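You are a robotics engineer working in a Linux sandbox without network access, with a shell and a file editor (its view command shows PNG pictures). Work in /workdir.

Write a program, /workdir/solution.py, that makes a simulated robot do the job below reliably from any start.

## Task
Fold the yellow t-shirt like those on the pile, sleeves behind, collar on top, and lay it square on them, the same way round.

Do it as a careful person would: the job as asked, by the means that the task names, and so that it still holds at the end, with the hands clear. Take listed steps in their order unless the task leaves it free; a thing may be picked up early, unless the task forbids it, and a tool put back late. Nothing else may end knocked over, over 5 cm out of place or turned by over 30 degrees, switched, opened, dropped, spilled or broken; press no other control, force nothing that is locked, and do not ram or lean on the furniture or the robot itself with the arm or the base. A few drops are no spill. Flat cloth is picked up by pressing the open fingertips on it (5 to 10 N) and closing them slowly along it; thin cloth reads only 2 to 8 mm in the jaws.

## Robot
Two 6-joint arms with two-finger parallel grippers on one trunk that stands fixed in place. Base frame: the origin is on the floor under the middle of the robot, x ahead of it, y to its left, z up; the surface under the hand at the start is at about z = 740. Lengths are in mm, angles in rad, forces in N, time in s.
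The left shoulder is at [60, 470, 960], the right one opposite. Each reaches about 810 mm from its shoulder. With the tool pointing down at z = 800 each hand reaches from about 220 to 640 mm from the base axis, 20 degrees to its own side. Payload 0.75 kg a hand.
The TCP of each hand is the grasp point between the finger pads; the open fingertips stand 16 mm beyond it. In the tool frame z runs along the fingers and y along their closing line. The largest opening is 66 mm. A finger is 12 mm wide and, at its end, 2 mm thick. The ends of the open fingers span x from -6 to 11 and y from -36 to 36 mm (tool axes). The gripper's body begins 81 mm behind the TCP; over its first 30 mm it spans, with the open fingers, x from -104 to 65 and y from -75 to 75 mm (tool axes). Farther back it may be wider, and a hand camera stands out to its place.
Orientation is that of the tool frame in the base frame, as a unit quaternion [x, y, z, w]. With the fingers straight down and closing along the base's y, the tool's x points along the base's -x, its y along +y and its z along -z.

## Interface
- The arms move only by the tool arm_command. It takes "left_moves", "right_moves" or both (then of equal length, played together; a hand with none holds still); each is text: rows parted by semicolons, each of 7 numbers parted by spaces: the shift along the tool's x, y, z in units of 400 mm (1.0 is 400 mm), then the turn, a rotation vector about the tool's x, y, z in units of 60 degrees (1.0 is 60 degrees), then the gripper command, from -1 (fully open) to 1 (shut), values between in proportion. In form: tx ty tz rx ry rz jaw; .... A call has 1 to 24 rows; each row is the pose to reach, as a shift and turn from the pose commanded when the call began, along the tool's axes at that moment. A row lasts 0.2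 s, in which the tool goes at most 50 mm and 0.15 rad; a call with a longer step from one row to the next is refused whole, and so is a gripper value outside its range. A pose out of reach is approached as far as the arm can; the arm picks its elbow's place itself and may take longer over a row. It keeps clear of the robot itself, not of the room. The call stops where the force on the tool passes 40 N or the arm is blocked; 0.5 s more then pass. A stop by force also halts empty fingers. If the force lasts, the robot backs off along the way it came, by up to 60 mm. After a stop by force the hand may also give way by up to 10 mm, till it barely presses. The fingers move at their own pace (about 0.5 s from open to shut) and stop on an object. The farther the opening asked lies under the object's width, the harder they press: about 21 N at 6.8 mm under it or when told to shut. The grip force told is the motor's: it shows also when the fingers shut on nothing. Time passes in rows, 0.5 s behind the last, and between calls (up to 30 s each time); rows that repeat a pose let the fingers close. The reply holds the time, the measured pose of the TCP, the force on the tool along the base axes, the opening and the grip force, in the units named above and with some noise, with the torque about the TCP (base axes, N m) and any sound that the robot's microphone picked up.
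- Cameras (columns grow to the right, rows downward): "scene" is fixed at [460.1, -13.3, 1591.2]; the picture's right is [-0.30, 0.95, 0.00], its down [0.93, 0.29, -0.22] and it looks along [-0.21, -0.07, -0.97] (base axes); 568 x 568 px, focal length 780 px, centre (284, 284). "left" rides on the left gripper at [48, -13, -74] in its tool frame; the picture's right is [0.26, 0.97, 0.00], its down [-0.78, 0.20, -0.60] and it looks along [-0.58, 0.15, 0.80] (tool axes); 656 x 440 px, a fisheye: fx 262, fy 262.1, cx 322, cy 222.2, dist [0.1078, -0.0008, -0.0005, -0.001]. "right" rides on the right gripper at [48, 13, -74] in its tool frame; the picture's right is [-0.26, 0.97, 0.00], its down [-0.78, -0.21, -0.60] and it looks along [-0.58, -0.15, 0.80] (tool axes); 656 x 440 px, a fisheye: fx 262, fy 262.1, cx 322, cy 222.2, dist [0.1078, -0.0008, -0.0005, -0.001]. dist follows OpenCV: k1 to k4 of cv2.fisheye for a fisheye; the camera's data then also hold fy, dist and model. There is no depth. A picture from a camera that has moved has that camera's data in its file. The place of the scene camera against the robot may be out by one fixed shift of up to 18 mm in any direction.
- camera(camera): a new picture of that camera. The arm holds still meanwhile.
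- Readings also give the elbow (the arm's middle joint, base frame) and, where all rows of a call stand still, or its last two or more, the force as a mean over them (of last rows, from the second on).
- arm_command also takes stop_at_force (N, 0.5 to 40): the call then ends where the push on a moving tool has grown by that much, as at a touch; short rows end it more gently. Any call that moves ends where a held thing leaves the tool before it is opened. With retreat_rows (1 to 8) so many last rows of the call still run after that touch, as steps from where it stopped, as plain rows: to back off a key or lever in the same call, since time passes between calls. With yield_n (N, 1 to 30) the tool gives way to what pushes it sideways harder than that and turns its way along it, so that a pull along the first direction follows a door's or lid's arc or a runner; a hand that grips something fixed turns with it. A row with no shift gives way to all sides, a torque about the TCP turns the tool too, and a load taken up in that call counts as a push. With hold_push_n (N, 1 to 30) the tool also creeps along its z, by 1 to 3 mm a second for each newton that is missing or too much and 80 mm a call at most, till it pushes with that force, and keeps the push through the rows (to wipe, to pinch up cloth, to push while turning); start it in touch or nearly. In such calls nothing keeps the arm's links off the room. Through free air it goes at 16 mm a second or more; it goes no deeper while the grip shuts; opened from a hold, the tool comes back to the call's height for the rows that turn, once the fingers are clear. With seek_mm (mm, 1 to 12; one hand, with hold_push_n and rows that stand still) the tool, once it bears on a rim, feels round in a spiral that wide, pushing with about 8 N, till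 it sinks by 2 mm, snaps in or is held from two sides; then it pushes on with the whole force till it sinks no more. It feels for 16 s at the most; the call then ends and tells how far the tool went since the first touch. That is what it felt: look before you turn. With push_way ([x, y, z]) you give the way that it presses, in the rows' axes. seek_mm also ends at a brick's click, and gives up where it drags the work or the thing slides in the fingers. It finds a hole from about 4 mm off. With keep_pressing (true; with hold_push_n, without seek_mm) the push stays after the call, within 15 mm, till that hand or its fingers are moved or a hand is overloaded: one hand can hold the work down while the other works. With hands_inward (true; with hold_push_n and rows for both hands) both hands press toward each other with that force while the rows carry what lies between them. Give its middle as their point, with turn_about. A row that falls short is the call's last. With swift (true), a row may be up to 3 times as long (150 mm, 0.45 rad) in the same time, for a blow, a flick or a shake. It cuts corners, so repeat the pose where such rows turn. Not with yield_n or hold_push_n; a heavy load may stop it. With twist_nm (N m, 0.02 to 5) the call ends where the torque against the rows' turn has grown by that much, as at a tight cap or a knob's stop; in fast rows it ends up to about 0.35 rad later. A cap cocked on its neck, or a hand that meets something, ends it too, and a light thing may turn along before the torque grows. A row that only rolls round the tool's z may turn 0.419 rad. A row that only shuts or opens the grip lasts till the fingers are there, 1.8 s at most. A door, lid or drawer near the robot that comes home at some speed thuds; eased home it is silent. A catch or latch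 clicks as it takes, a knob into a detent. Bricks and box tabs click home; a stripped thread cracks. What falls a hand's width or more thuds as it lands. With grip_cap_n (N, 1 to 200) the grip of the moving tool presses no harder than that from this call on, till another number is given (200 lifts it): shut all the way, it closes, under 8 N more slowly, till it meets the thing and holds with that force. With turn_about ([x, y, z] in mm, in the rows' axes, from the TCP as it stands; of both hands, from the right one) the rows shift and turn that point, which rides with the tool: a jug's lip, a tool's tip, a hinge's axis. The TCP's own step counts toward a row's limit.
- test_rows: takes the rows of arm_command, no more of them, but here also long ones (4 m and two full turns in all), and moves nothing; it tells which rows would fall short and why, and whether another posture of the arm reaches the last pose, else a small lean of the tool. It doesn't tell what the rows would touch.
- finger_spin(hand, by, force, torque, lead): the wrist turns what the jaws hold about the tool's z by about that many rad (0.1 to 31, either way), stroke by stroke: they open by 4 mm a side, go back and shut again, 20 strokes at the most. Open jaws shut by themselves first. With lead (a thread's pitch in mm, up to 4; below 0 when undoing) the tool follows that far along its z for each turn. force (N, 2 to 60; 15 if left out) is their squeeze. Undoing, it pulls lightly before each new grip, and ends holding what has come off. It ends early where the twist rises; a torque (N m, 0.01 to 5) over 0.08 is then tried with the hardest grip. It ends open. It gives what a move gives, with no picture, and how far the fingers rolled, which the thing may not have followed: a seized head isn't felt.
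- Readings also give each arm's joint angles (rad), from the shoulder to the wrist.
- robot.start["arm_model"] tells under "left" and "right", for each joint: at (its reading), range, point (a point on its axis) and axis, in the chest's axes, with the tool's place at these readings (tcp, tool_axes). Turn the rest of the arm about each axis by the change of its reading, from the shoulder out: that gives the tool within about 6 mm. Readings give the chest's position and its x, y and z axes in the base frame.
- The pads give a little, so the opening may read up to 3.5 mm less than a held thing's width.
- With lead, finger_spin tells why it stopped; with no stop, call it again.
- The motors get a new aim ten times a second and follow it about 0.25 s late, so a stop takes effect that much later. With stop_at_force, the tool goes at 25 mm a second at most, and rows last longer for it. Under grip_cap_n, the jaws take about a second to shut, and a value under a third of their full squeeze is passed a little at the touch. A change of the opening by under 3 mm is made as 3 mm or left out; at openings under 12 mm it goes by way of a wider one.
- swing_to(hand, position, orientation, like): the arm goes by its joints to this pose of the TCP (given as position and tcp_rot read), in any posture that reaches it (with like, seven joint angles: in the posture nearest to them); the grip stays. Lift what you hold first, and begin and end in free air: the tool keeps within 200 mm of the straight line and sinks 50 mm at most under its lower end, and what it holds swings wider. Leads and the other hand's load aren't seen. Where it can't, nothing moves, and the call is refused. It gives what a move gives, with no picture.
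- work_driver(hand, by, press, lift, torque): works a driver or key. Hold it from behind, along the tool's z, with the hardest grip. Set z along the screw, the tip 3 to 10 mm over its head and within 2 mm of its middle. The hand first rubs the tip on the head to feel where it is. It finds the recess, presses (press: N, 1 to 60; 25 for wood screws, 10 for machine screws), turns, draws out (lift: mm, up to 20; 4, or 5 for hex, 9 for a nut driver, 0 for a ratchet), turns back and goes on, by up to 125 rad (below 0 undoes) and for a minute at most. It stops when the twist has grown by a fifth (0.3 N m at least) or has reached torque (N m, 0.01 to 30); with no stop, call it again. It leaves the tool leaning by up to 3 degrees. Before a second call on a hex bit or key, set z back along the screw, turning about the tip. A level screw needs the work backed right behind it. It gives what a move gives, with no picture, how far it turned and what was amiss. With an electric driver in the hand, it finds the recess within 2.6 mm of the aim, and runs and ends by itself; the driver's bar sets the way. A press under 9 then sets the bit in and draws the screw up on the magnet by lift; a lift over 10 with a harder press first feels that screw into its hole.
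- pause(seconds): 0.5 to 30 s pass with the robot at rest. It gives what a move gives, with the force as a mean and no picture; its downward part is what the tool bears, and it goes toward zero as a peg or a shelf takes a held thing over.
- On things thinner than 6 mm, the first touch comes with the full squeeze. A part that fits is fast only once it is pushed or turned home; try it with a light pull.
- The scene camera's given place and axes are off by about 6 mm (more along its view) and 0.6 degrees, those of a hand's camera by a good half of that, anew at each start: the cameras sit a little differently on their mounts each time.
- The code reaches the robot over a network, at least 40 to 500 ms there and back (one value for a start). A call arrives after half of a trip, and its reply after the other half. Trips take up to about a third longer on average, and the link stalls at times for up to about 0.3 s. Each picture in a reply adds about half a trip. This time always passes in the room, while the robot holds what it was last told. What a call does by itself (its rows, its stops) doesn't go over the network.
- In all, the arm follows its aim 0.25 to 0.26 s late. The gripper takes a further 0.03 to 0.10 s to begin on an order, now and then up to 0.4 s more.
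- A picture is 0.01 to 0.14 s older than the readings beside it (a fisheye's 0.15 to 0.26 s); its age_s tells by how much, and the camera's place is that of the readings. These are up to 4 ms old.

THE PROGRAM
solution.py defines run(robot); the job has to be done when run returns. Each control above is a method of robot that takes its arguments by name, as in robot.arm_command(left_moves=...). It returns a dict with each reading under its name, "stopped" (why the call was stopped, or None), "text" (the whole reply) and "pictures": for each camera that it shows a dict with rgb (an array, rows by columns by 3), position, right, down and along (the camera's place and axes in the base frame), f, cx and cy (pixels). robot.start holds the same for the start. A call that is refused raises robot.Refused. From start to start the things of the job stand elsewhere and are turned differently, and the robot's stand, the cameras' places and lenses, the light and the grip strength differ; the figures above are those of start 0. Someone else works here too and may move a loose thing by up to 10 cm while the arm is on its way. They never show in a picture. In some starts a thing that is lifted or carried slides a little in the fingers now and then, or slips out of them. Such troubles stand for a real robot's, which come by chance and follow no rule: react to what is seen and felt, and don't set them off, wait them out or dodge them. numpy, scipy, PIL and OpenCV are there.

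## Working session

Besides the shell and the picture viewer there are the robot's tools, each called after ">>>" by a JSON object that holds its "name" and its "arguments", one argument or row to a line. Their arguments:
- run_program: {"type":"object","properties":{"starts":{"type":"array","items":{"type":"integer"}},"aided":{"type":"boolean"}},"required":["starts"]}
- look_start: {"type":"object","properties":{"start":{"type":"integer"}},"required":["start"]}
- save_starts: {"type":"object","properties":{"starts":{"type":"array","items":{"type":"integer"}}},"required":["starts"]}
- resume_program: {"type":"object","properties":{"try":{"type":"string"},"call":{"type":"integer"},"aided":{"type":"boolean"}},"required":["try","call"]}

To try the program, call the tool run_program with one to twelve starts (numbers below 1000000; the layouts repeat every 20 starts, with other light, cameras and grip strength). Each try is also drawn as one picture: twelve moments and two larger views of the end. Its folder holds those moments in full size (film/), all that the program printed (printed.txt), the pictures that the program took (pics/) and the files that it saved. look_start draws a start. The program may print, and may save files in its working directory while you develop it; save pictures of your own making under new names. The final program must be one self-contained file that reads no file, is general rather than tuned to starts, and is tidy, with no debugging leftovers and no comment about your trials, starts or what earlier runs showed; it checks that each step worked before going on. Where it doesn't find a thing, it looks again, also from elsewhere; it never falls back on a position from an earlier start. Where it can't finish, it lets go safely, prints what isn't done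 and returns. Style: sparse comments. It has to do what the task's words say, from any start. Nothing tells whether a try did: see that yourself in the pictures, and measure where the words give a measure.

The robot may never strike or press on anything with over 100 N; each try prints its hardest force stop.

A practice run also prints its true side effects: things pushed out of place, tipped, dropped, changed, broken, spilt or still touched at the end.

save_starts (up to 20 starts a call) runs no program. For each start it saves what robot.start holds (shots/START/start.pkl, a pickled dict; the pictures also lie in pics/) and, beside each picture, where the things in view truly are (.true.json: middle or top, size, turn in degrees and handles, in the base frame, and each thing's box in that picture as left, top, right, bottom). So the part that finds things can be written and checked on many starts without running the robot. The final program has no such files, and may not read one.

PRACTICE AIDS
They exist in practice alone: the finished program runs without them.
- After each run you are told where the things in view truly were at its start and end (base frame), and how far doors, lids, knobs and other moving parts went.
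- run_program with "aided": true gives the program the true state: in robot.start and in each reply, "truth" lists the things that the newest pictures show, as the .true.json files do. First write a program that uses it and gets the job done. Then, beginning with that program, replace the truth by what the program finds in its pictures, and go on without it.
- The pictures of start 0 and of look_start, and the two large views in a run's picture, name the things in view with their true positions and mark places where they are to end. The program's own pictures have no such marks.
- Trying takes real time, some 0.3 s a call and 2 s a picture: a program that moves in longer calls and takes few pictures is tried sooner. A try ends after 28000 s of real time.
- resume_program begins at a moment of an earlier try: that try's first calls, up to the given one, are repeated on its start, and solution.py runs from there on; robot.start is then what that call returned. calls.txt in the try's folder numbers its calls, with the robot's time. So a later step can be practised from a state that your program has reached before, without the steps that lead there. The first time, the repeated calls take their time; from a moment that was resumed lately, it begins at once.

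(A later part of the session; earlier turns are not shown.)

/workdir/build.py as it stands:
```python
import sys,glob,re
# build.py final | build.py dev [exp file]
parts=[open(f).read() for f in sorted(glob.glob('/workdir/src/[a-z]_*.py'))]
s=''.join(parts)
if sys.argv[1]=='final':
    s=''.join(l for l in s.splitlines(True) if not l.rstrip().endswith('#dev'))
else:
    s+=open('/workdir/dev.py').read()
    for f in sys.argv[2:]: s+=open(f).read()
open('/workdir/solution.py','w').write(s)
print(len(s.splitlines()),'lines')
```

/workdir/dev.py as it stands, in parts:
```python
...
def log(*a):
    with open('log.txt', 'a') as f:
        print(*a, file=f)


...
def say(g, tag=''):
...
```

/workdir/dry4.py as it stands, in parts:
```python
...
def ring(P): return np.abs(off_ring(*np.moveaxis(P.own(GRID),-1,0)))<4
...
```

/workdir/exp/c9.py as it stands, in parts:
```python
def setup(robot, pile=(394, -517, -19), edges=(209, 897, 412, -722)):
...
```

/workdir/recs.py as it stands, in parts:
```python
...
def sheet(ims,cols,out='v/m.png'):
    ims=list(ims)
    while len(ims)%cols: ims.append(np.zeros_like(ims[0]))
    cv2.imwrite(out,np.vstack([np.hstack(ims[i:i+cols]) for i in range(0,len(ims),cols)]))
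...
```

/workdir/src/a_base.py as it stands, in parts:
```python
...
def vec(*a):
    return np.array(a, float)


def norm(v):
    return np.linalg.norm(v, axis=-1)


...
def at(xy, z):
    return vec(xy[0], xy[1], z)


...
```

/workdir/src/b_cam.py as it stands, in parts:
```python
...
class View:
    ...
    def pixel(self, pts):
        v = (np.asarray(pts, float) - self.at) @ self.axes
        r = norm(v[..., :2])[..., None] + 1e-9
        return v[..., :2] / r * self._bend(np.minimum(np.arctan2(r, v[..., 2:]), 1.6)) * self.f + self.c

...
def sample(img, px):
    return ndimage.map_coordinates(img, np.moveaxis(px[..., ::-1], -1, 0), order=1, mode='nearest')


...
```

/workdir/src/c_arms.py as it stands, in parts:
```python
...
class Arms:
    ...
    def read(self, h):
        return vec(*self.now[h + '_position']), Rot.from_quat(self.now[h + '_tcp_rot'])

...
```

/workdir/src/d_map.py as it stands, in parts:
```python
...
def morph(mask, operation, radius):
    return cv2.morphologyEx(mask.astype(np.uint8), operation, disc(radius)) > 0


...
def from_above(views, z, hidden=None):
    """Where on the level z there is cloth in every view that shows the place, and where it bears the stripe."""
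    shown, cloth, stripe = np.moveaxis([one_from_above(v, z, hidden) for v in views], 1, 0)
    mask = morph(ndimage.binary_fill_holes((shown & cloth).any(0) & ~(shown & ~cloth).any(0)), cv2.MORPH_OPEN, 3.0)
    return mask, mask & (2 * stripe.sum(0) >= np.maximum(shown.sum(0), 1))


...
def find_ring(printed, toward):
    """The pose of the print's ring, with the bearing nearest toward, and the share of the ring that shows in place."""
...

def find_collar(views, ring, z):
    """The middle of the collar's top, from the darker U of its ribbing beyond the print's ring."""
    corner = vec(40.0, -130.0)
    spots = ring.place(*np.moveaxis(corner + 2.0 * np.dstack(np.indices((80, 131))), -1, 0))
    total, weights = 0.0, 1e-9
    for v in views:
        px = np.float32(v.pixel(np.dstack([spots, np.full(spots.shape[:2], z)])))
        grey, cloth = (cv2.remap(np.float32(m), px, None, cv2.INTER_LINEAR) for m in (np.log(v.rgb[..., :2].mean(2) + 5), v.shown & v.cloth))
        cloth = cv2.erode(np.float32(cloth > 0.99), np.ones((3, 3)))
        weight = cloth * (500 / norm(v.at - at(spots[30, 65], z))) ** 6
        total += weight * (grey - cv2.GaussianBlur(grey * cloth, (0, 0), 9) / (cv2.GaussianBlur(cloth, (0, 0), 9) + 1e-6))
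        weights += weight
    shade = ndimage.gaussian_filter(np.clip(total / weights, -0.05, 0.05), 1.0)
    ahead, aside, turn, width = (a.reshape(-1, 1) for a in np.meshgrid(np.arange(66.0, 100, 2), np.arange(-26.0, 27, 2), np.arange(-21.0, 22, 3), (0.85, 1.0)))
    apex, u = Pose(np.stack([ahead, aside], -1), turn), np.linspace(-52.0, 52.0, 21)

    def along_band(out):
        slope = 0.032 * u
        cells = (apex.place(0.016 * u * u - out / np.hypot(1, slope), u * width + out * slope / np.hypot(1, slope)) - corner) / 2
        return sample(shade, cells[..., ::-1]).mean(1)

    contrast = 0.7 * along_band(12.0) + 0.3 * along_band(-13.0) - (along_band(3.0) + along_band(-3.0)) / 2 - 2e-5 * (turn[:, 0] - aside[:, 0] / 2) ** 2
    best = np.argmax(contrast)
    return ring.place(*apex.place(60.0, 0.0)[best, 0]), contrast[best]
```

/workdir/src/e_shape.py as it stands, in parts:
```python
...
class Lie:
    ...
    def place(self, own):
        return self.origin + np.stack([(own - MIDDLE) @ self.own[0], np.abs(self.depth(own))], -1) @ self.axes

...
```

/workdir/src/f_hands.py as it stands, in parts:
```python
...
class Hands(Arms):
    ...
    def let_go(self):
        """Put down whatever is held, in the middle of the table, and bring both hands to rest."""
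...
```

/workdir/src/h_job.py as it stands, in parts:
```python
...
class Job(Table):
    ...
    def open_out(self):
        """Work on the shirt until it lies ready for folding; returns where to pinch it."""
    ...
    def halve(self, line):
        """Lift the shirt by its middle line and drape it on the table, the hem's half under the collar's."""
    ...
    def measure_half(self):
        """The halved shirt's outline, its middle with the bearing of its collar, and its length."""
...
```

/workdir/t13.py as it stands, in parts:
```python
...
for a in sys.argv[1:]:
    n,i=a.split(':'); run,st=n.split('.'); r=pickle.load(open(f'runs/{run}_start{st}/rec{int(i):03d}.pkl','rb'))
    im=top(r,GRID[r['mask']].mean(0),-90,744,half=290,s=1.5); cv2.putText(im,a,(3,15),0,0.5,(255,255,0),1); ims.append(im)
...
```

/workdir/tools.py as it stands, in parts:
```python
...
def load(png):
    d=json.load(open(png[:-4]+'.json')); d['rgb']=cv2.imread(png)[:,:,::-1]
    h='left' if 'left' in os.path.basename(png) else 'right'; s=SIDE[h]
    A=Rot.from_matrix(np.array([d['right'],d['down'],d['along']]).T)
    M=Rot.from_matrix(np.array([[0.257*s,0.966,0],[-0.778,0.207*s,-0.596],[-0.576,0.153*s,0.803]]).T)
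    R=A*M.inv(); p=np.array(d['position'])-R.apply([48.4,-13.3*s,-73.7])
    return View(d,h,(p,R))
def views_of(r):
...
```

```bash
cd /workdir && cat exp/_err.py | cut -c1-300; cat exp/r38.py; sed -n 1,30p exp/c9.py; cat err.py
```

```text
ERROR = {'left': np.array([-0.000733, 0.004013, 0.002719, 0.024444, -0.011691, 0.024202, -0.004686, 0.003492, 0.003244, -1.704854, -3.066619, 3.828771]), 'right': np.array([0.002362, 0.003427, -0.008916, 0.018275, 0.001834, -0.070072, -0.0038, 0.003747, 0.001365, 2.371155, 3.833443, -0.956542])}


def run(robot):
    g = setup(robot, (397, -521, -20))
    g.halve(g.middle_line(Shirt(*g.look('flat'))))
    g.slide_pile(out_of_reach, g.measure_half()[0])
    g.fold_sides(g.measure_half()[1])
    g.robot.camera(camera='scene')
    g.see_pile(g.pile)
    g.return_pile()


def setup(robot, pile=(394, -517, -19), edges=(209, 897, 412, -722)):
    g = Job(robot)
    g.error, g.edges = ERROR, vec(*edges)
    g.pile = g.home = Pile(vec(*pile[:2]), pile[2])
    for h in HANDS:
        for _ in range(3):
            g.now = robot.arm_command(**{h + '_moves': '0 0 -0.03 0 0 0 1;0 0 -0.06 0 0 0 1;0.03 0 -0.06 0 0 0 1'}, stop_at_force=0.5)
            if g.now['stopped']:
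                break
        log('sync', h, g.now['stopped'])
        g.sent[h], g.jaw[h] = g.read(h), SHUT
    g.wish = {h: (g.tip(h), g.true(h)[1]) for h in HANDS}
    return g


import sys,pickle,glob,numpy as np
r=pickle.load(open(sorted(glob.glob(f'/workdir/runs/{sys.argv[1]}/rec*.pkl'))[0],'rb'))
open('/workdir/exp/_err.py','w').write('\nERROR = {%s}\n'%', '.join(f"'{h}': np.array({[round(float(x),6) for x in e]})" for h,e in r['error'].items()))
```

```bash
cd /workdir && cat > exp/r39.py <<'E'


def run(robot):
    g = setup(robot, (397, -521, -20))
    g.let_go()
    say(g, 'rested')
    log(g.now['text'][:600])
    real = middle_line
    calls = []

    def gate(sight):
        calls.append(1)
        line = real(sight)
        return line if len(calls) > 1 else None
    globals()['middle_line'] = gate
    globals()['LATE'] = g.now['clock'] + 75
    g.halve(g.open_out())
    g.measure_half()
E
python build.py dev exp/_err.py exp/c9.py exp/r39.py
```

```text
1444 lines
```

>>> {"name": "resume_program", "arguments": {
  "try": "026_start17",
  "call": 106,
  "aided": true
}}

```text
start 17: the program crashed; ended at 329 s after 60 calls; force stops 1, the hardest at 40 N; side effects: sports tee is still touched; picture: runs/047_start17/film.png
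truly, at the start (base frame, mm): yellow t-shirt middle [498.0, -98.0, 775.0], its own corners (two of the hem, then the upper outer ends) [[424.0, -66.0, 742.0], [502.0, -76.0, 741.0], [479.0, -197.0, 741.0], [467.0, -9.0, 743.0]], the middle of its top edge [566.0, -180.0, 742.0], 17% lying open; folded yellow t-shirt middle [395.0, -525.0, 771.0], turned -110.0 degrees; folded yellow t-shirt middle [405.0, -523.0, 750.0], turned -112.0 degrees
truly, at the end (base frame, mm): yellow t-shirt middle [418.0, 338.0, 789.0], its own corners (two of the hem, then the upper outer ends) [[347.0, 129.0, 747.0], [365.0, 226.0, 755.0], [415.0, 440.0, 870.0], [414.0, 169.0, 763.0]], the middle of its top edge [507.0, 427.0, 789.0], 27% lying open
Traceback (most recent call last):
  File "solution.py", line 1443, in run
    g.halve(g.open_out())
            ~~~~~~~~~~^^
  File "solution.py", line 1173, in open_out
    self.stretch(shirt)
    ~~~~~~~~~~~~^^^^^^^
  File "solution.py", line 1151, in stretch
    self.pinch({'right': (spots['right'], None)})
    ~~~~~~~~~~^^^^^^^^^^^^^^^^^^^^^^^^^^^^^^^^^^^
  File "solution.py", line 720, in pinch
    self.must({h: [(tips[h] + up * UP, None, jaw) for up in (14, 1, -13 * give[h])] for h in hands}, rest=1)
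    ~~~~~~~~~^^^^^^^^^^^^^^^^^^^^^^^^^^^^^^^^^^^^^^^^^^^^^^^^^^^^^^^^^^^^^^^^^^^^^^^^^^^^^^^^^^^^^^^^^^^^^^^
  File "solution.py", line 364, in must
    raise Trouble(self.now['stopped'] or 'an arm did not get to its place')
<run_path>.Trouble: stopped in row 4 (right hand): the force on the tool passed its limit at 40 N (the readings are from after the stop); the commanded pose is now the measured one
```

```bash
cd /workdir && grep -v "own \|span\|plan" runs/047_start17/log.txt | cut -c1-200 | head -70; python recs.py 047 17 all 4 1.6
```

```text
sync left stopped in row 2 (left hand): the force on the tool changed by as much as was asked; the commanded pose now lies on the row's line, as far along as the tool got
sync right stopped in row 1 (right hand): the force on the tool changed by as much as was asked; the commanded pose now lies on the row's line, as far along as the tool got
[203.2 14s] rested | l [ 302  398 1141] d[ 3 -2 -8] F[ 2 -2 -2] w24.2 | r [ 304 -397 1145] d[ 5  3 -5] F[6 2 5] w24.2
clock: 203.2
left_position: [295.7, 394.9, 1158.5]
left_tcp_rot: [-0.009, 0.998, -0.007, 0.066]
left_contact_force: [1.7, -1.8, -2.5]
left_moment: [-0.08, -0.02, 0.03]
left_grip_width: 24.2
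left_grip_force: 0.0
left_joint angles: [0.333, -0.401, 0.0, 1.642, -0.031, 1.772, 0.344]
left_elbow: [0.8, 490.1, 1258.9]
right_position: [302.0, -401.0, 1159.3]
right_tcp_rot: [0.033, 0.996, -0.008, 0.082]
right_contact_force: [5.9, 2.5, 4.7]
right_moment: [0.12, -0.25, 0.01]
right_grip_width: 24.2
right_grip_force: 0.0
right_joint angles: [0.337, -0.398, 0.0, 1.641, -0.075, 1.754, 0.38]
right_elbow: [1.9
[207.9 27s] look 0 open area 143 | l [ 272  296 1229] d[ 3 -4 -5] F[ 4 -5 10] w0.0 | r [ 272 -124 1220] d[  3   6 -15] F[ 1  2 -1] w0.0
   ring [433.  20.] -89 share 1.00 collar [134.  -5.] 0.045
   flat? -90 across -148 162 sleeves -148 257 hem [-212. -238. -247.] top [202. 209. 200.]
   lie [ 90. 136. -86. 282.  96.] misfit 0.056 up True collar -86
[221.6 54s] pinched | l [549 337 739] d[ 5 -2  9] F[-9  2 15] w6.2 | r [579 -58 747] d[ 6  9 23] F[ 0  0 19] w6.2
[233.8 108s] laid 402 room [465.0, 460.0] | l [293 279 747] d[ 1  0 -1] F[ 3 -1  4] w2.0 | r [ 275 -108  744] d[ 3 -3 -4] F[7 8 7] w2.3
[242.1 128s] look 1 open area 140 | l [ 273  296 1230] d[ 3 -4 -5] F[ 5 -4  9] w0.0 | r [ 273 -123 1216] d[  3   8 -19] F[ 0  1 -4] w0.0
   ring share 0.00
   lie [ 95. 119. -93. 292.  54.] misfit 0.048 up False collar -98
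[252.6 151s] pinched | l [604 243 739] d[ 5 -3 13] F[-13   4  16] w6.2 | r [ 581 -107  745] d[ 5  8 20] F[-3 -2 18] w2.7
[264.3 205s] laid 374 room [500.0, 415.0] | l [263 262 748] d[0 1 0] F[1 0 4] w2.7 | r [279 -97 744] d[ 4 -2 -4] F[8 7 7] w2.3
[272.4 223s] look 2 open area 139 | l [ 273  296 1229] d[ 3 -4 -6] F[ 5 -6  9] w0.0 | r [ 273 -124 1220] d[  3   7 -15] F[-1 -3 -6] w0.0
   ring [474. -14.] -89 share 0.95 collar [126. -11.] 0.033
   flat? -92 across -211 107 sleeves -189 102 hem [-233. -255. -132.] top [214. 202.  48.]
   lie [249. 125.  86. 575.  70.] misfit 0.097 up True collar -73
[282.0 241s] pinched | l [536 307 739] d[ 4 -5 10] F[ 1 -3 18] w5.1 | r [ 283 -439 1187] d[ 3  1 -3] F[3 2 1] w0.0
[287.2 262s] hangs | l [ 339 -104 1307] d[  4  -5 -16] F[1 0 1] w2.3 | r [ 282 -439 1187] d[ 3  1 -3] F[2 1 1] w0.0
[296.5 302s] look 3 trail area 101 | l [469 494 927] d[-1 -1 -3] F[ 1 -1  4] w2.3 | r [ 273 -124 1221] d[  3   7 -14] F[ 1  1 -2] w0.0
[308.3 336s] pinched | l [336  81 740] d[ 4 -4 10] F[-1  3 19] w6.2 | r [ 284 -438 1185] d[ 4  2 -5] F[4 2 4] w0.0
[313.9 360s] hangs | l [ 341 -113 1290] d[  6 -14 -32] F[ 3 -6  2] w3.1 | r [ 283 -439 1186] d[ 3  1 -4] F[3 1 3] w0.0
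[323.2 403s] look 4 trail area 65 | l [469 493 928] d[-1 -2 -2] F[0 0 3] w2.7 | r [ 272 -124 1220] d[  3   7 -15] F[-2 -2 -6] w0.0
   ODD stopped in row 4 (right hand): the force on the tool passed its limit at 40 N (the reading {'stopped in row 4 (right hand)': 'the force on the tool passed its limit at 40 N (the readings are fr
[329.3 427s] stop | l [468 493 927] d[-2 -2 -3] F[-1 -1  0] w2.7 | r [354 132 742] d[ -1   0 -28] F[-2 -4  0] w33.9
      joints [-0.127, 0.157, 0.0, 1.772, 0.173, 1.127, -0.949] [1.115, 1.086, 0.0, 0.873, -0.023, 0.717, 0.08] [0.09, -0.08, -0.03] [0.2, -0.14, 0.05]
5
```

View /workdir/v/m.png

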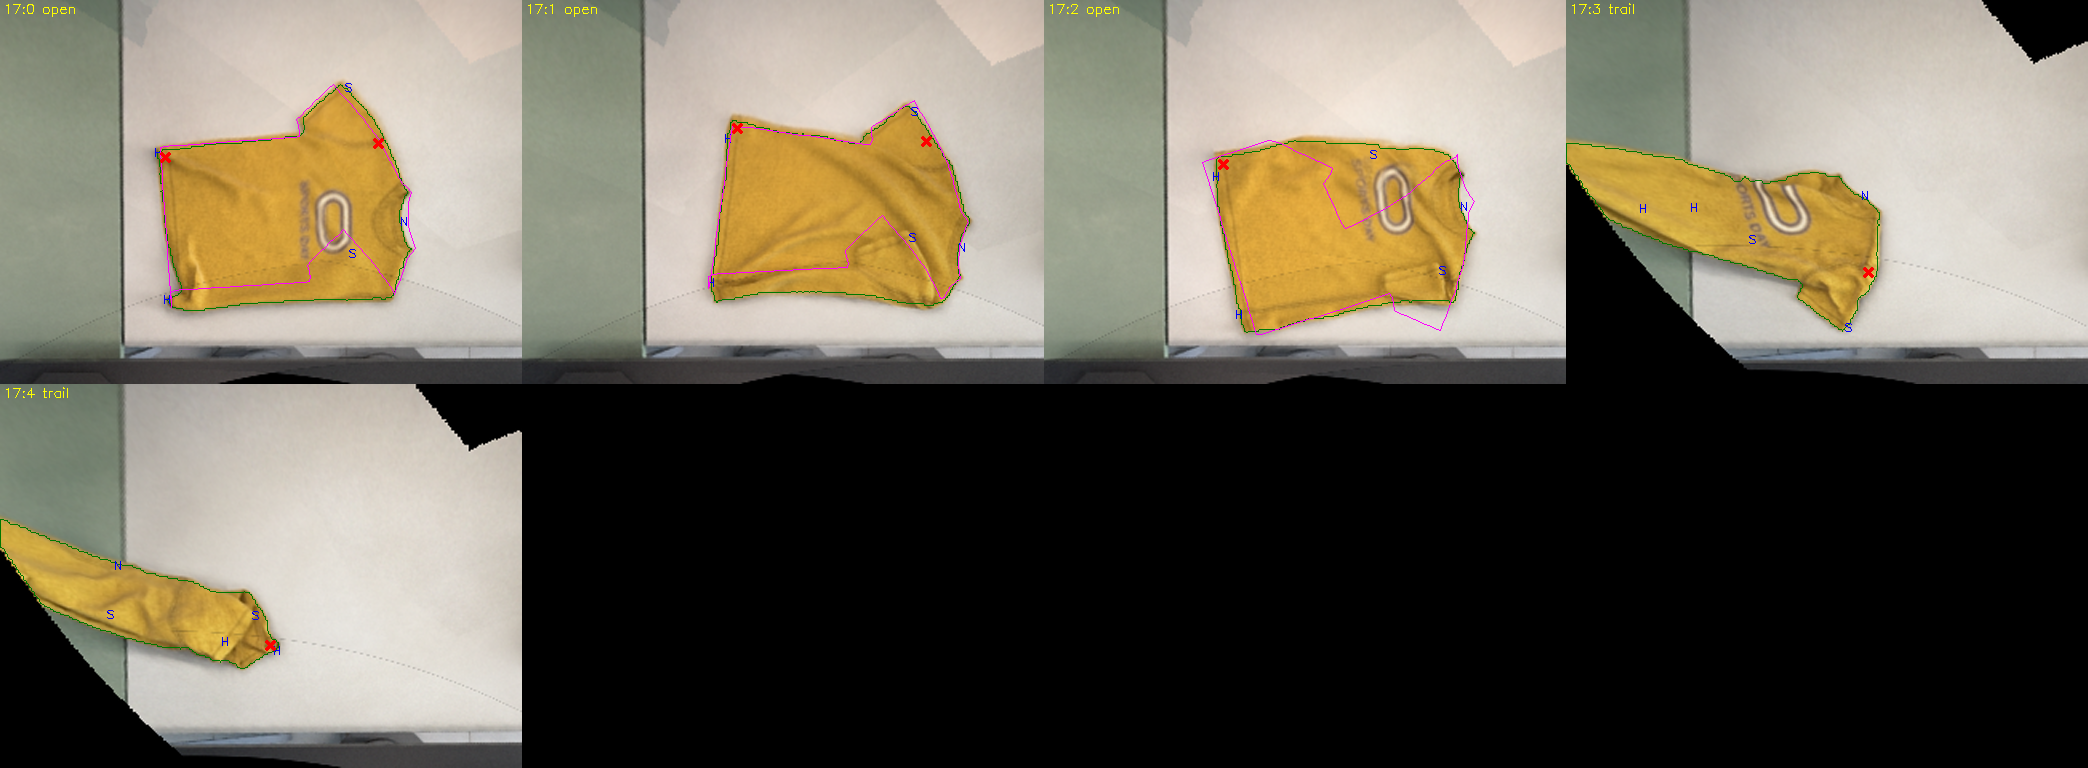

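```bash
cd /workdir && grep -n "swing" runs/047_start17/calls.txt | cut -c1-400; grep "look" runs/045_start17/log.txt | cut -c1-170; ls runs/047_start17 runs/047_start17/film; sed -n 105,135p runs/047_start17/calls.txt | cut -c1-80
```

```text
110:110 199.6 s swing_to
112:112 203.2 s swing_to
[202.4 19s] look 0 flat area 143 | l [ 271  298 1233] d[ 1 -2 -2] F[ 4 -5 10] w0.0 | r [ 270 -128 1226] d[ 0  2 -9] F[ 2  2 -2] w0.0
[235.6 126s] look 1 half area 84 | l [ 271  297 1233] d[ 1 -3 -2] F[ 4 -4  9] w0.0 | r [ 269 -128 1225] d[ -1   3 -10] F[ 2  1 -2] w0.0
[303.8 204s] look 6 half area 84 | l [ 273  294 1231] d[ 3 -6 -4] F[ 4 -5  9] w0.0 | r [ 274 -124 1222] d[  4   6 -13] F[ 0  0 -2] w0.0
runs/047_start17:
calls.txt
film
film.png
log.txt
pics
printed.txt
rec000.pkl
rec001.pkl
rec002.pkl
rec003.pkl
rec004.pkl
sent.pkl
solution.py

runs/047_start17/film:
00_192s.png
01_203s.png
02_218s.png
03_218s.png
04_232s.png
05_248s.png
06_263s.png
07_278s.png
08_294s.png
09_294s.png
10_314s.png
11_329s.png
105 191.8 s arm_command
106 193.8 s arm_command
107 195.1 s arm_command
108 196.2 s arm_command
109 197.8 s arm_command
110 199.6 s swing_to
111 201.4 s arm_command
112 203.2 s swing_to
113 205.3 s arm_command
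114 205.6 s camera
115 206.0 s camera
116 207.9 s arm_command
117 208.1 s camera
118 208.6 s camera
119 217.8 s arm_command
120 219.4 s arm_command
121 221.6 s arm_command
122 226.6 s arm_command
123 232.3 s arm_command
124 233.8 s arm_command
125 235.8 s arm_command
126 239.4 s arm_command
127 239.6 s camera
128 240.0 s camera
129 242.1 s arm_command
130 242.3 s camera
131 242.7 s camera
132 248.2 s arm_command
133 249.9 s arm_command
134 252.6 s arm_command
135 256.9 s arm_command
```

View /workdir/runs/047_start17/film.png

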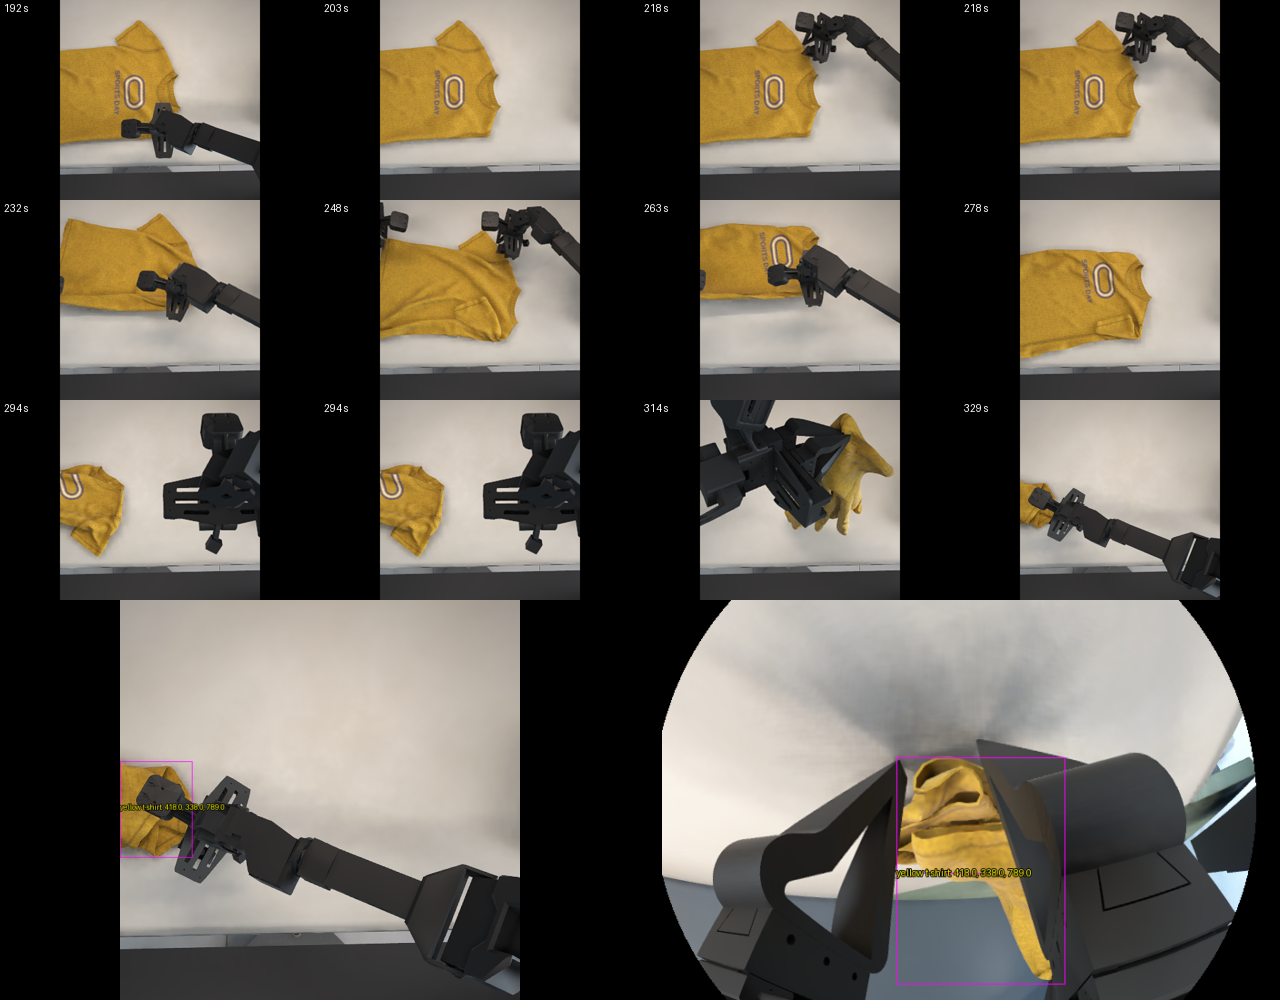

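```bash
cd /workdir && python - <<'E'
import glob,re,numpy as np
rows=[]
for f in sorted(glob.glob('runs/046_*/log.txt')):
    L=[l for l in open(f) if '] down' in l or '] pinched' in l or '] stop' in l or 'ODD' in l]
    for l in L:
        if 'ODD' in l or '] stop' in l: print(f[5:16],l[:170].rstrip())
        if '] down' in l:
            for h,p,d,F in re.findall(r'\| ([lr]) \[([^\]]*)\] d\[([^\]]*)\] F\[([^\]]*)\]',l):
                p,d,F=(np.array(x.split(),float) for x in (p,d,F))
                if p[2]<780: rows.append((h=='r',np.hypot(p[0]-60,p[1]-(470 if h=='l' else -470)),p[2],d[2],F[2],np.linalg.norm(F)))
R=np.array(rows)
for h in (0,1):
    for lo,hi in ((200,400),(400,500),(500,580),(580,640),(640,720)):
        r=R[(R[:,0]==h)&(R[:,1]>lo)&(R[:,1]<=hi)]
        if len(r): print(h,lo,hi,len(r),'z %.0f d %.0f Fz %.0f+-%.0f |F| max %.0f'%(r[:,2].mean(),r[:,3].mean(),r[:,4].mean(),r[:,4].std(),r[:,5].max()))
E
python recs.py 046 1,3,14,15,5,6 open 9 0.9
```

```text
046_start0/    ODD stopped in row 16 (right hand): the force on the tool passed its limit at 40 N (the readin {'stopped in row 16 (right hand)': 'the force on the tool passed its lim
046_start0/ [169.7 1060s] stop | l [385 478 932] d[ 0 -1  2] F[0 0 1] w3.1 | r [389 126 748] d[ 124  248 -488] F[1 1 0] w33.8
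046_start0/    ODD stopped in row 9 (left hand): the force on the tool passed its limit at 66 N (the readings {'stopped in row 9 (left hand)': 'the force on the tool passed its limit
046_start0/ [177.6 1138s] stop | l [405 116 928] d[   7   20 -236] F[-2  1  3] w3.1 | r [390 126 748] d[0 0 0] F[-1 -1  0] w34.1
046_start19    ODD stopped in row 15 (right hand): the force on the tool passed its limit at 40 N (the readin {'stopped in row 15 (right hand)': 'the force on the tool passed its lim
046_start19 [392.4 2571s] stop | l [383 479 933] d[-2 -1  3] F[-3 -2 -2] w2.1 | r [338  88 745] d[  75  215 -484] F[4 8 2] w33.9
046_start2/    ODD stopped in row 16 (right hand): the force on the tool passed its limit at 40 N (the readin {'stopped in row 16 (right hand)': 'the force on the tool passed its lim
046_start2/ [287.6 1864s] stop | l [384 479 932] d[-1  0  2] F[2 0 0] w3.2 | r [313 162 746] d[  45  283 -486] F[2 3 2] w34.0
046_start9/    ODD None {'right hand out of reach, approached as far as the arm can': "row 1 (row 1: the arm can't take that pose from this posture; short by 0.0 mm and 0.052 rad)"}
046_start9/    ODD None {'right hand out of reach, approached as far as the arm can': 'row 13 (row 13: joint 6 at its end (1 is at the shoulder); short by 4.0 mm and 0.07 rad)'}
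046_start9/    ODD None {'right hand out of reach, approached as far as the arm can': 'row 1 (row 1: joint 6 at its end (1 is at the shoulder); short by 13.0 mm and 0.087 rad)'}
046_start9/    ODD None {'right hand out of reach, approached as far as the arm can': 'row 1 (row 1: joint 6 at its end (1 is at the shoulder); short by 18.0 mm and 0.122 rad)'}
046_start9/    ODD None {'right hand out of reach, approached as far as the arm can': 'row 1 (row 1: joint 6 at its end (1 is at the shoulder); short by 2.0 mm and 0.122 rad)'}
046_start9/    ODD None {'right hand out of reach, approached as far as the arm can': 'row 1 (row 1: joint 6 at its end (1 is at the shoulder); short by 17.0 mm and 0.122 rad)'}
046_start9/    ODD None {'right hand out of reach, approached as far as the arm can': 'row 1 (row 1: joint 6 at its end (1 is at the shoulder); short by 17.0 mm and 0.122 rad)'}
046_start9/    ODD None {'right hand out of reach, approached as far as the arm can': 'row 1 (row 1: joint 6 at its end (1 is at the shoulder); short by 2.0 mm and 0.122 rad)'}
046_start9/    ODD None {'right hand out of reach, approached as far as the arm can': 'row 1 (row 1: joint 6 at its end (1 is at the shoulder); short by 17.0 mm and 0.122 rad)'}
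046_start9/    ODD None {'right hand out of reach, approached as far as the arm can': 'row 1 (row 1: joint 6 at its end (1 is at the shoulder); short by 16.0 mm and 0.122 rad)'}
046_start9/    ODD None {'right hand out of reach, approached as far as the arm can': 'row 1 (row 1: joint 6 at its end (1 is at the shoulder); short by 2.0 mm and 0.122 rad)'}
046_start9/    ODD None {'right hand out of reach, approached as far as the arm can': 'row 1 (row 1: joint 6 at its end (1 is at the shoulder); short by 17.0 mm and 0.122 rad)'}
046_start9/    ODD None {'right hand out of reach, approached as far as the arm can': 'row 1 (row 1: joint 6 at its end (1 is at the shoulder); short by 16.0 mm and 0.122 rad)'}
046_start9/    ODD None {'right hand out of reach, approached as far as the arm can': 'row 1 (row 1: joint 6 at its end (1 is at the shoulder); short by 2.0 mm and 0.122 rad)'}
046_start9/    ODD None {'right hand out of reach, approached as far as the arm can': 'row 1 (row 1: joint 6 at its end (1 is at the shoulder); short by 17.0 mm and 0.122 rad)'}
046_start9/    ODD None {'right hand out of reach, approached as far as the arm can': 'row 1 (row 1: joint 6 at its end (1 is at the shoulder); short by 17.0 mm and 0.122 rad)'}
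046_start9/    ODD None {'right hand out of reach, approached as far as the arm can': 'row 1 (row 1: joint 6 at its end (1 is at the shoulder); short by 3.0 mm and 0.122 rad)'}
046_start9/    ODD None {'right hand out of reach, approached as far as the arm can': 'row 1 (row 1: joint 6 at its end (1 is at the shoulder); short by 16.0 mm and 0.122 rad)'}
046_start9/    ODD None {'right hand out of reach, approached as far as the arm can': 'row 1 (row 1: joint 6 at its end (1 is at the shoulder); short by 17.0 mm and 0.122 rad)'}
046_start9/    ODD None {'right hand out of reach, approached as far as the arm can': 'row 1 (row 1: joint 6 at its end (1 is at the shoulder); short by 3.0 mm and 0.122 rad)'}
046_start9/    ODD None {'right hand out of reach, approached as far as the arm can': 'row 1 (row 1: joint 6 at its end (1 is at the shoulder); short by 17.0 mm and 0.122 rad)'}
046_start9/    ODD None {'right hand out of reach, approached as far as the arm can': 'row 1 (row 1: joint 6 at its end (1 is at the shoulder); short by 17.0 mm and 0.122 rad)'}
046_start9/    ODD None {'right hand out of reach, approached as far as the arm can': 'row 1 (row 1: joint 6 at its end (1 is at the shoulder); short by 3.0 mm and 0.122 rad)'}
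046_start9/    ODD None {'right hand out of reach, approached as far as the arm can': 'row 1 (row 1: joint 6 at its end (1 is at the shoulder); short by 16.0 mm and 0.122 rad)'}
046_start9/    ODD None {'right hand out of reach, approached as far as the arm can': 'row 1 (row 1: joint 6 at its end (1 is at the shoulder); short by 16.0 mm and 0.122 rad)'}
046_start9/    ODD None {'right hand out of reach, approached as far as the arm can': 'row 1 (row 1: joint 6 at its end (1 is at the shoulder); short by 3.0 mm and 0.122 rad)'}
046_start9/    ODD None {'right hand out of reach, approached as far as the arm can': 'row 1 (row 1: joint 6 at its end (1 is at the shoulder); short by 16.0 mm and 0.122 rad)'}
046_start9/    ODD None {'right hand out of reach, approached as far as the arm can': 'row 1 (row 1: joint 6 at its end (1 is at the shoulder); short by 16.0 mm and 0.122 rad)'}
046_start9/    ODD None {'right hand out of reach, approached as far as the arm can': 'row 1 (row 1: joint 6 at its end (1 is at the shoulder); short by 3.0 mm and 0.122 rad)'}
046_start9/    ODD None {'right hand out of reach, approached as far as the arm can': 'row 1 (row 1: joint 6 at its end (1 is at the shoulder); short by 16.0 mm and 0.122 rad)'}
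046_start9/    ODD None {'right hand out of reach, approached as far as the arm can': 'row 1 (row 1: joint 6 at its end (1 is at the shoulder); short by 17.0 mm and 0.122 rad)'}
0 200 400 15 z 743 d 12 Fz 16+-4 |F| max 26
0 400 500 29 z 744 d 16 Fz 17+-5 |F| max 34
0 500 580 31 z 743 d 17 Fz 16+-2 |F| max 23
0 580 640 10 z 742 d 20 Fz 14+-2 |F| max 23
0 640 720 6 z 748 d 27 Fz 15+-2 |F| max 22
1 500 580 4 z 742 d 17 Fz 13+-2 |F| max 16
1 580 640 25 z 744 d 22 Fz 14+-3 |F| max 25
1 640 720 32 z 749 d 28 Fz 16+-3 |F| max 30
30
```

View /workdir/v/m.png

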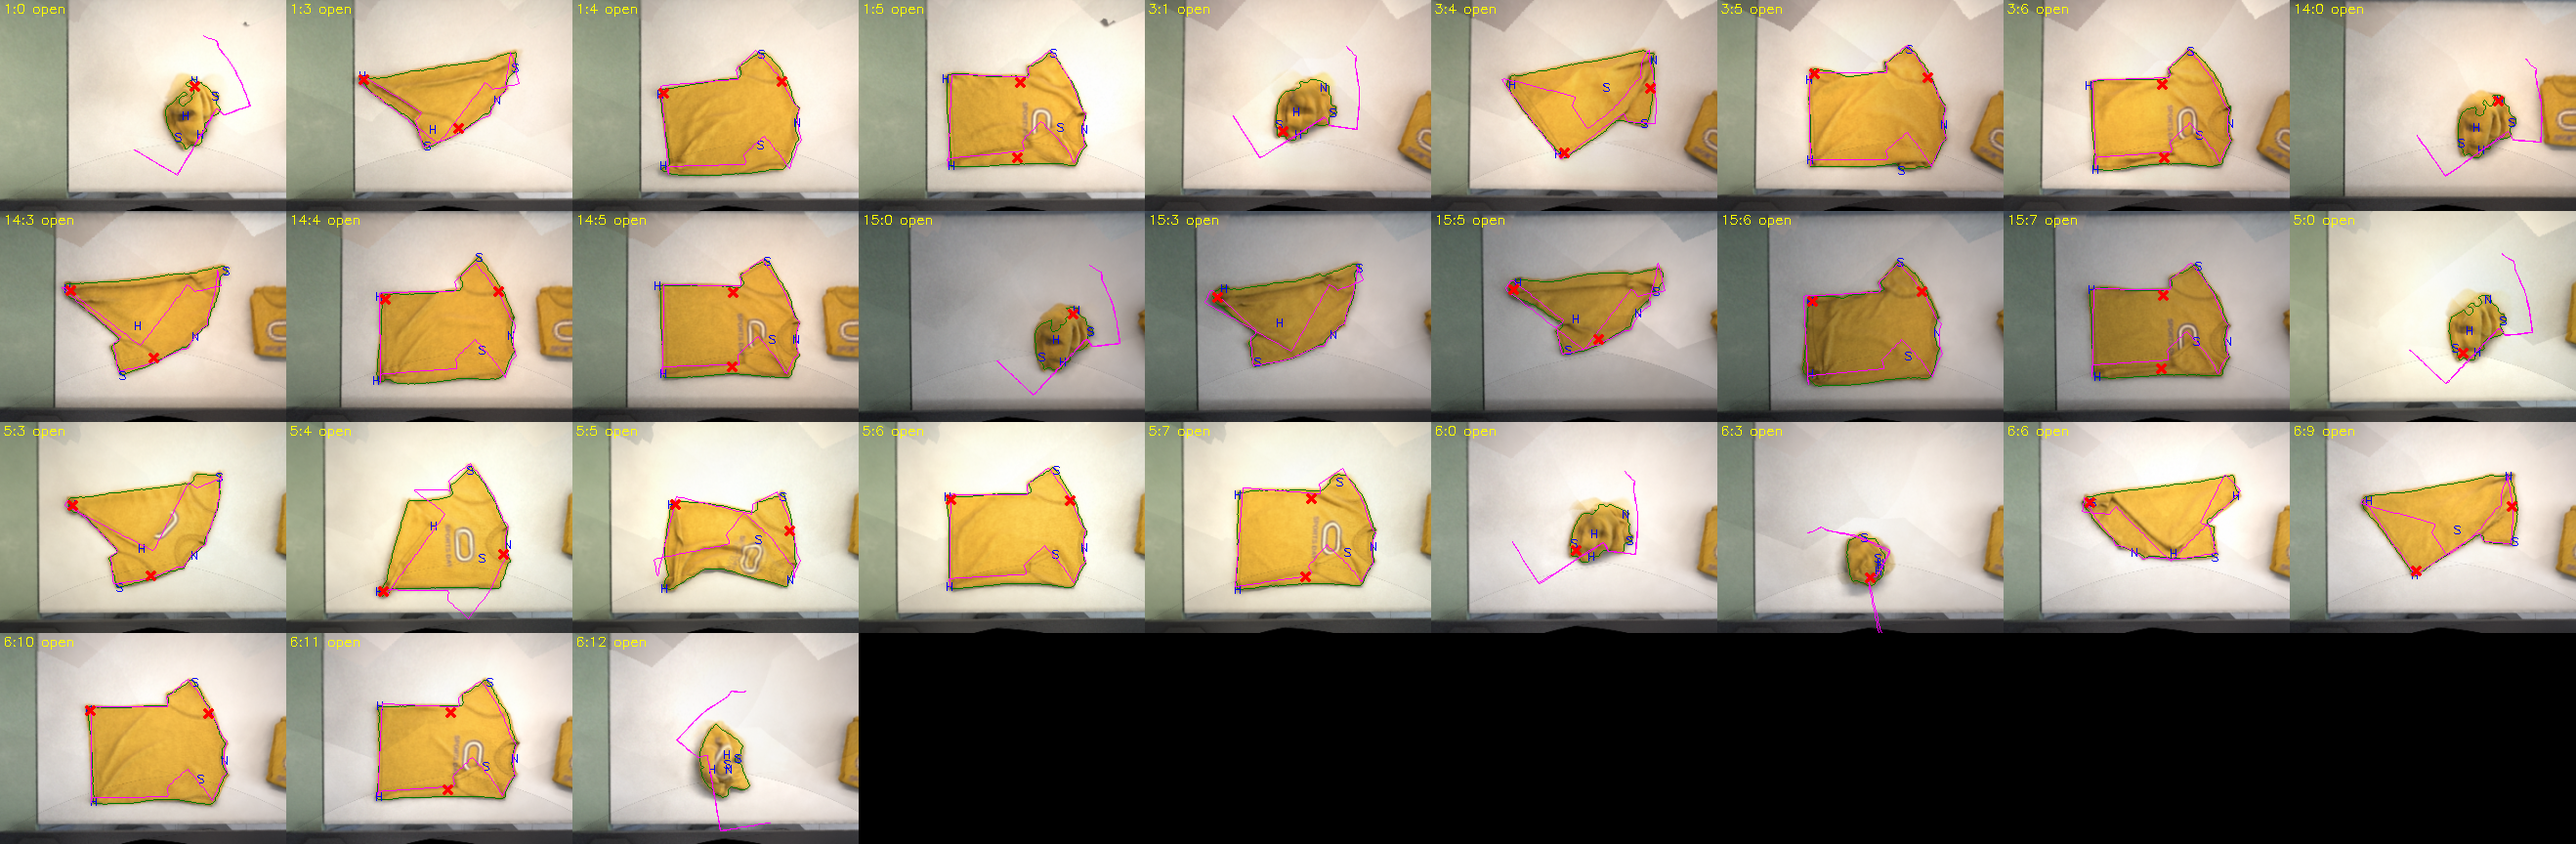

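```bash
cd /workdir && python - <<'E'
p='src/d_map.py'; s=open(p).read()
a=s.index('def find_collar(')
b=s.index('    ahead, aside, turn, width')
s=s[:a]+'''def shading(views, ring, z):
    """How much lighter or darker the plain cloth is than close by, as a function of places (ahead, aside) about the ring."""
    corner = vec(-80.0, -140.0)
    spots = ring.place(*np.moveaxis(corner + 2.0 * np.dstack(np.indices((140, 141))), -1, 0))
    total, weights = 0.0, 1e-9
    for v in views:
        px = np.float32(v.pixel(np.dstack([spots, np.full(spots.shape[:2], z)])))
        grey, cloth = (cv2.remap(np.float32(m), px, None, cv2.INTER_LINEAR) for m in (np.log(v.rgb[..., :2].mean(2) + 5), v.shown & v.cloth))
        cloth = cv2.erode(np.float32(cloth > 0.99), np.ones((3, 3)))
        weight = cloth * (500 / norm(v.at - at(spots[90, 70], z))) ** 6
        total += weight * (grey - cv2.GaussianBlur(grey * cloth, (0, 0), 9) / (cv2.GaussianBlur(cloth, (0, 0), 9) + 1e-6))
        weights += weight
    shade = ndimage.gaussian_filter(np.clip(total / weights, -0.05, 0.05), 1.0)
    return lambda pts: sample(shade, (pts - corner)[..., ::-1] / 2)


def find_collar(shade):
    """The middle of the collar's top, from the darker U of its ribbing beyond the ring, and the U's contrast."""
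'''+s[b:]
s=s.replace('''        cells = (apex.place(0.016 * u * u - out / np.hypot(1, slope), u * width + out * slope / np.hypot(1, slope)) - corner) / 2
        return sample(shade, cells[..., ::-1]).mean(1)''','''        return shade(apex.place(0.016 * u * u - out / np.hypot(1, slope), u * width + out * slope / np.hypot(1, slope))).mean(1)''')
s=s.replace("return ring.place(*apex.place(60.0, 0.0)[best, 0]), contrast[best]","return apex.place(60.0, 0.0)[best, 0], contrast[best]")
open(p,'w').write(s)
E
cat > t15.py <<'E'
from tools import *
import recs
from multiprocessing import Pool
A='026.10:4 026.12:5 026.13:6 026.17:7 026.18:5 026.3:11 026.4:7 026.5:11 026.7:5 026.8:7 046.1:5 046.11:12 046.14:5 046.15:7 046.16:4 046.19:4 046.3:6 046.5:4 046.5:7 046.6:11 046.9:9 047.17:0 047.17:2 026.12:4'.split()
def one(a):
    n,i=a.split(':'); run,st=n.split('.'); r=pickle.load(open(f'runs/{run}_start{st}/rec{int(i):03d}.pkl','rb'))
    vs=views_of(r); m,p=from_above(vs,744); ring,share=find_ring(p&morph(r['mask'],cv2.MORPH_DILATE,40),-90)
    sh=shading(vs,ring,744); P=np.dstack(np.meshgrid(np.arange(198,-80,-1.),np.arange(139,-140,-1.),indexing='ij'))
    return a,share,sh(P)
with Pool(2) as P: R=P.map(one,A)
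pickle.dump(R,open('v/shade.pkl','wb'))
ims=[]
for a,share,S in R:
    im=cv2.cvtColor(np.uint8(np.clip(128+S*2500,0,255)),cv2.COLOR_GRAY2BGR); cv2.putText(im,f'{a} {share:.2f}',(3,15),0,0.5,(0,255,255),1); ims.append(im)
recs.sheet(ims,6)
E
python t15.py
```

```text
(no output)
```

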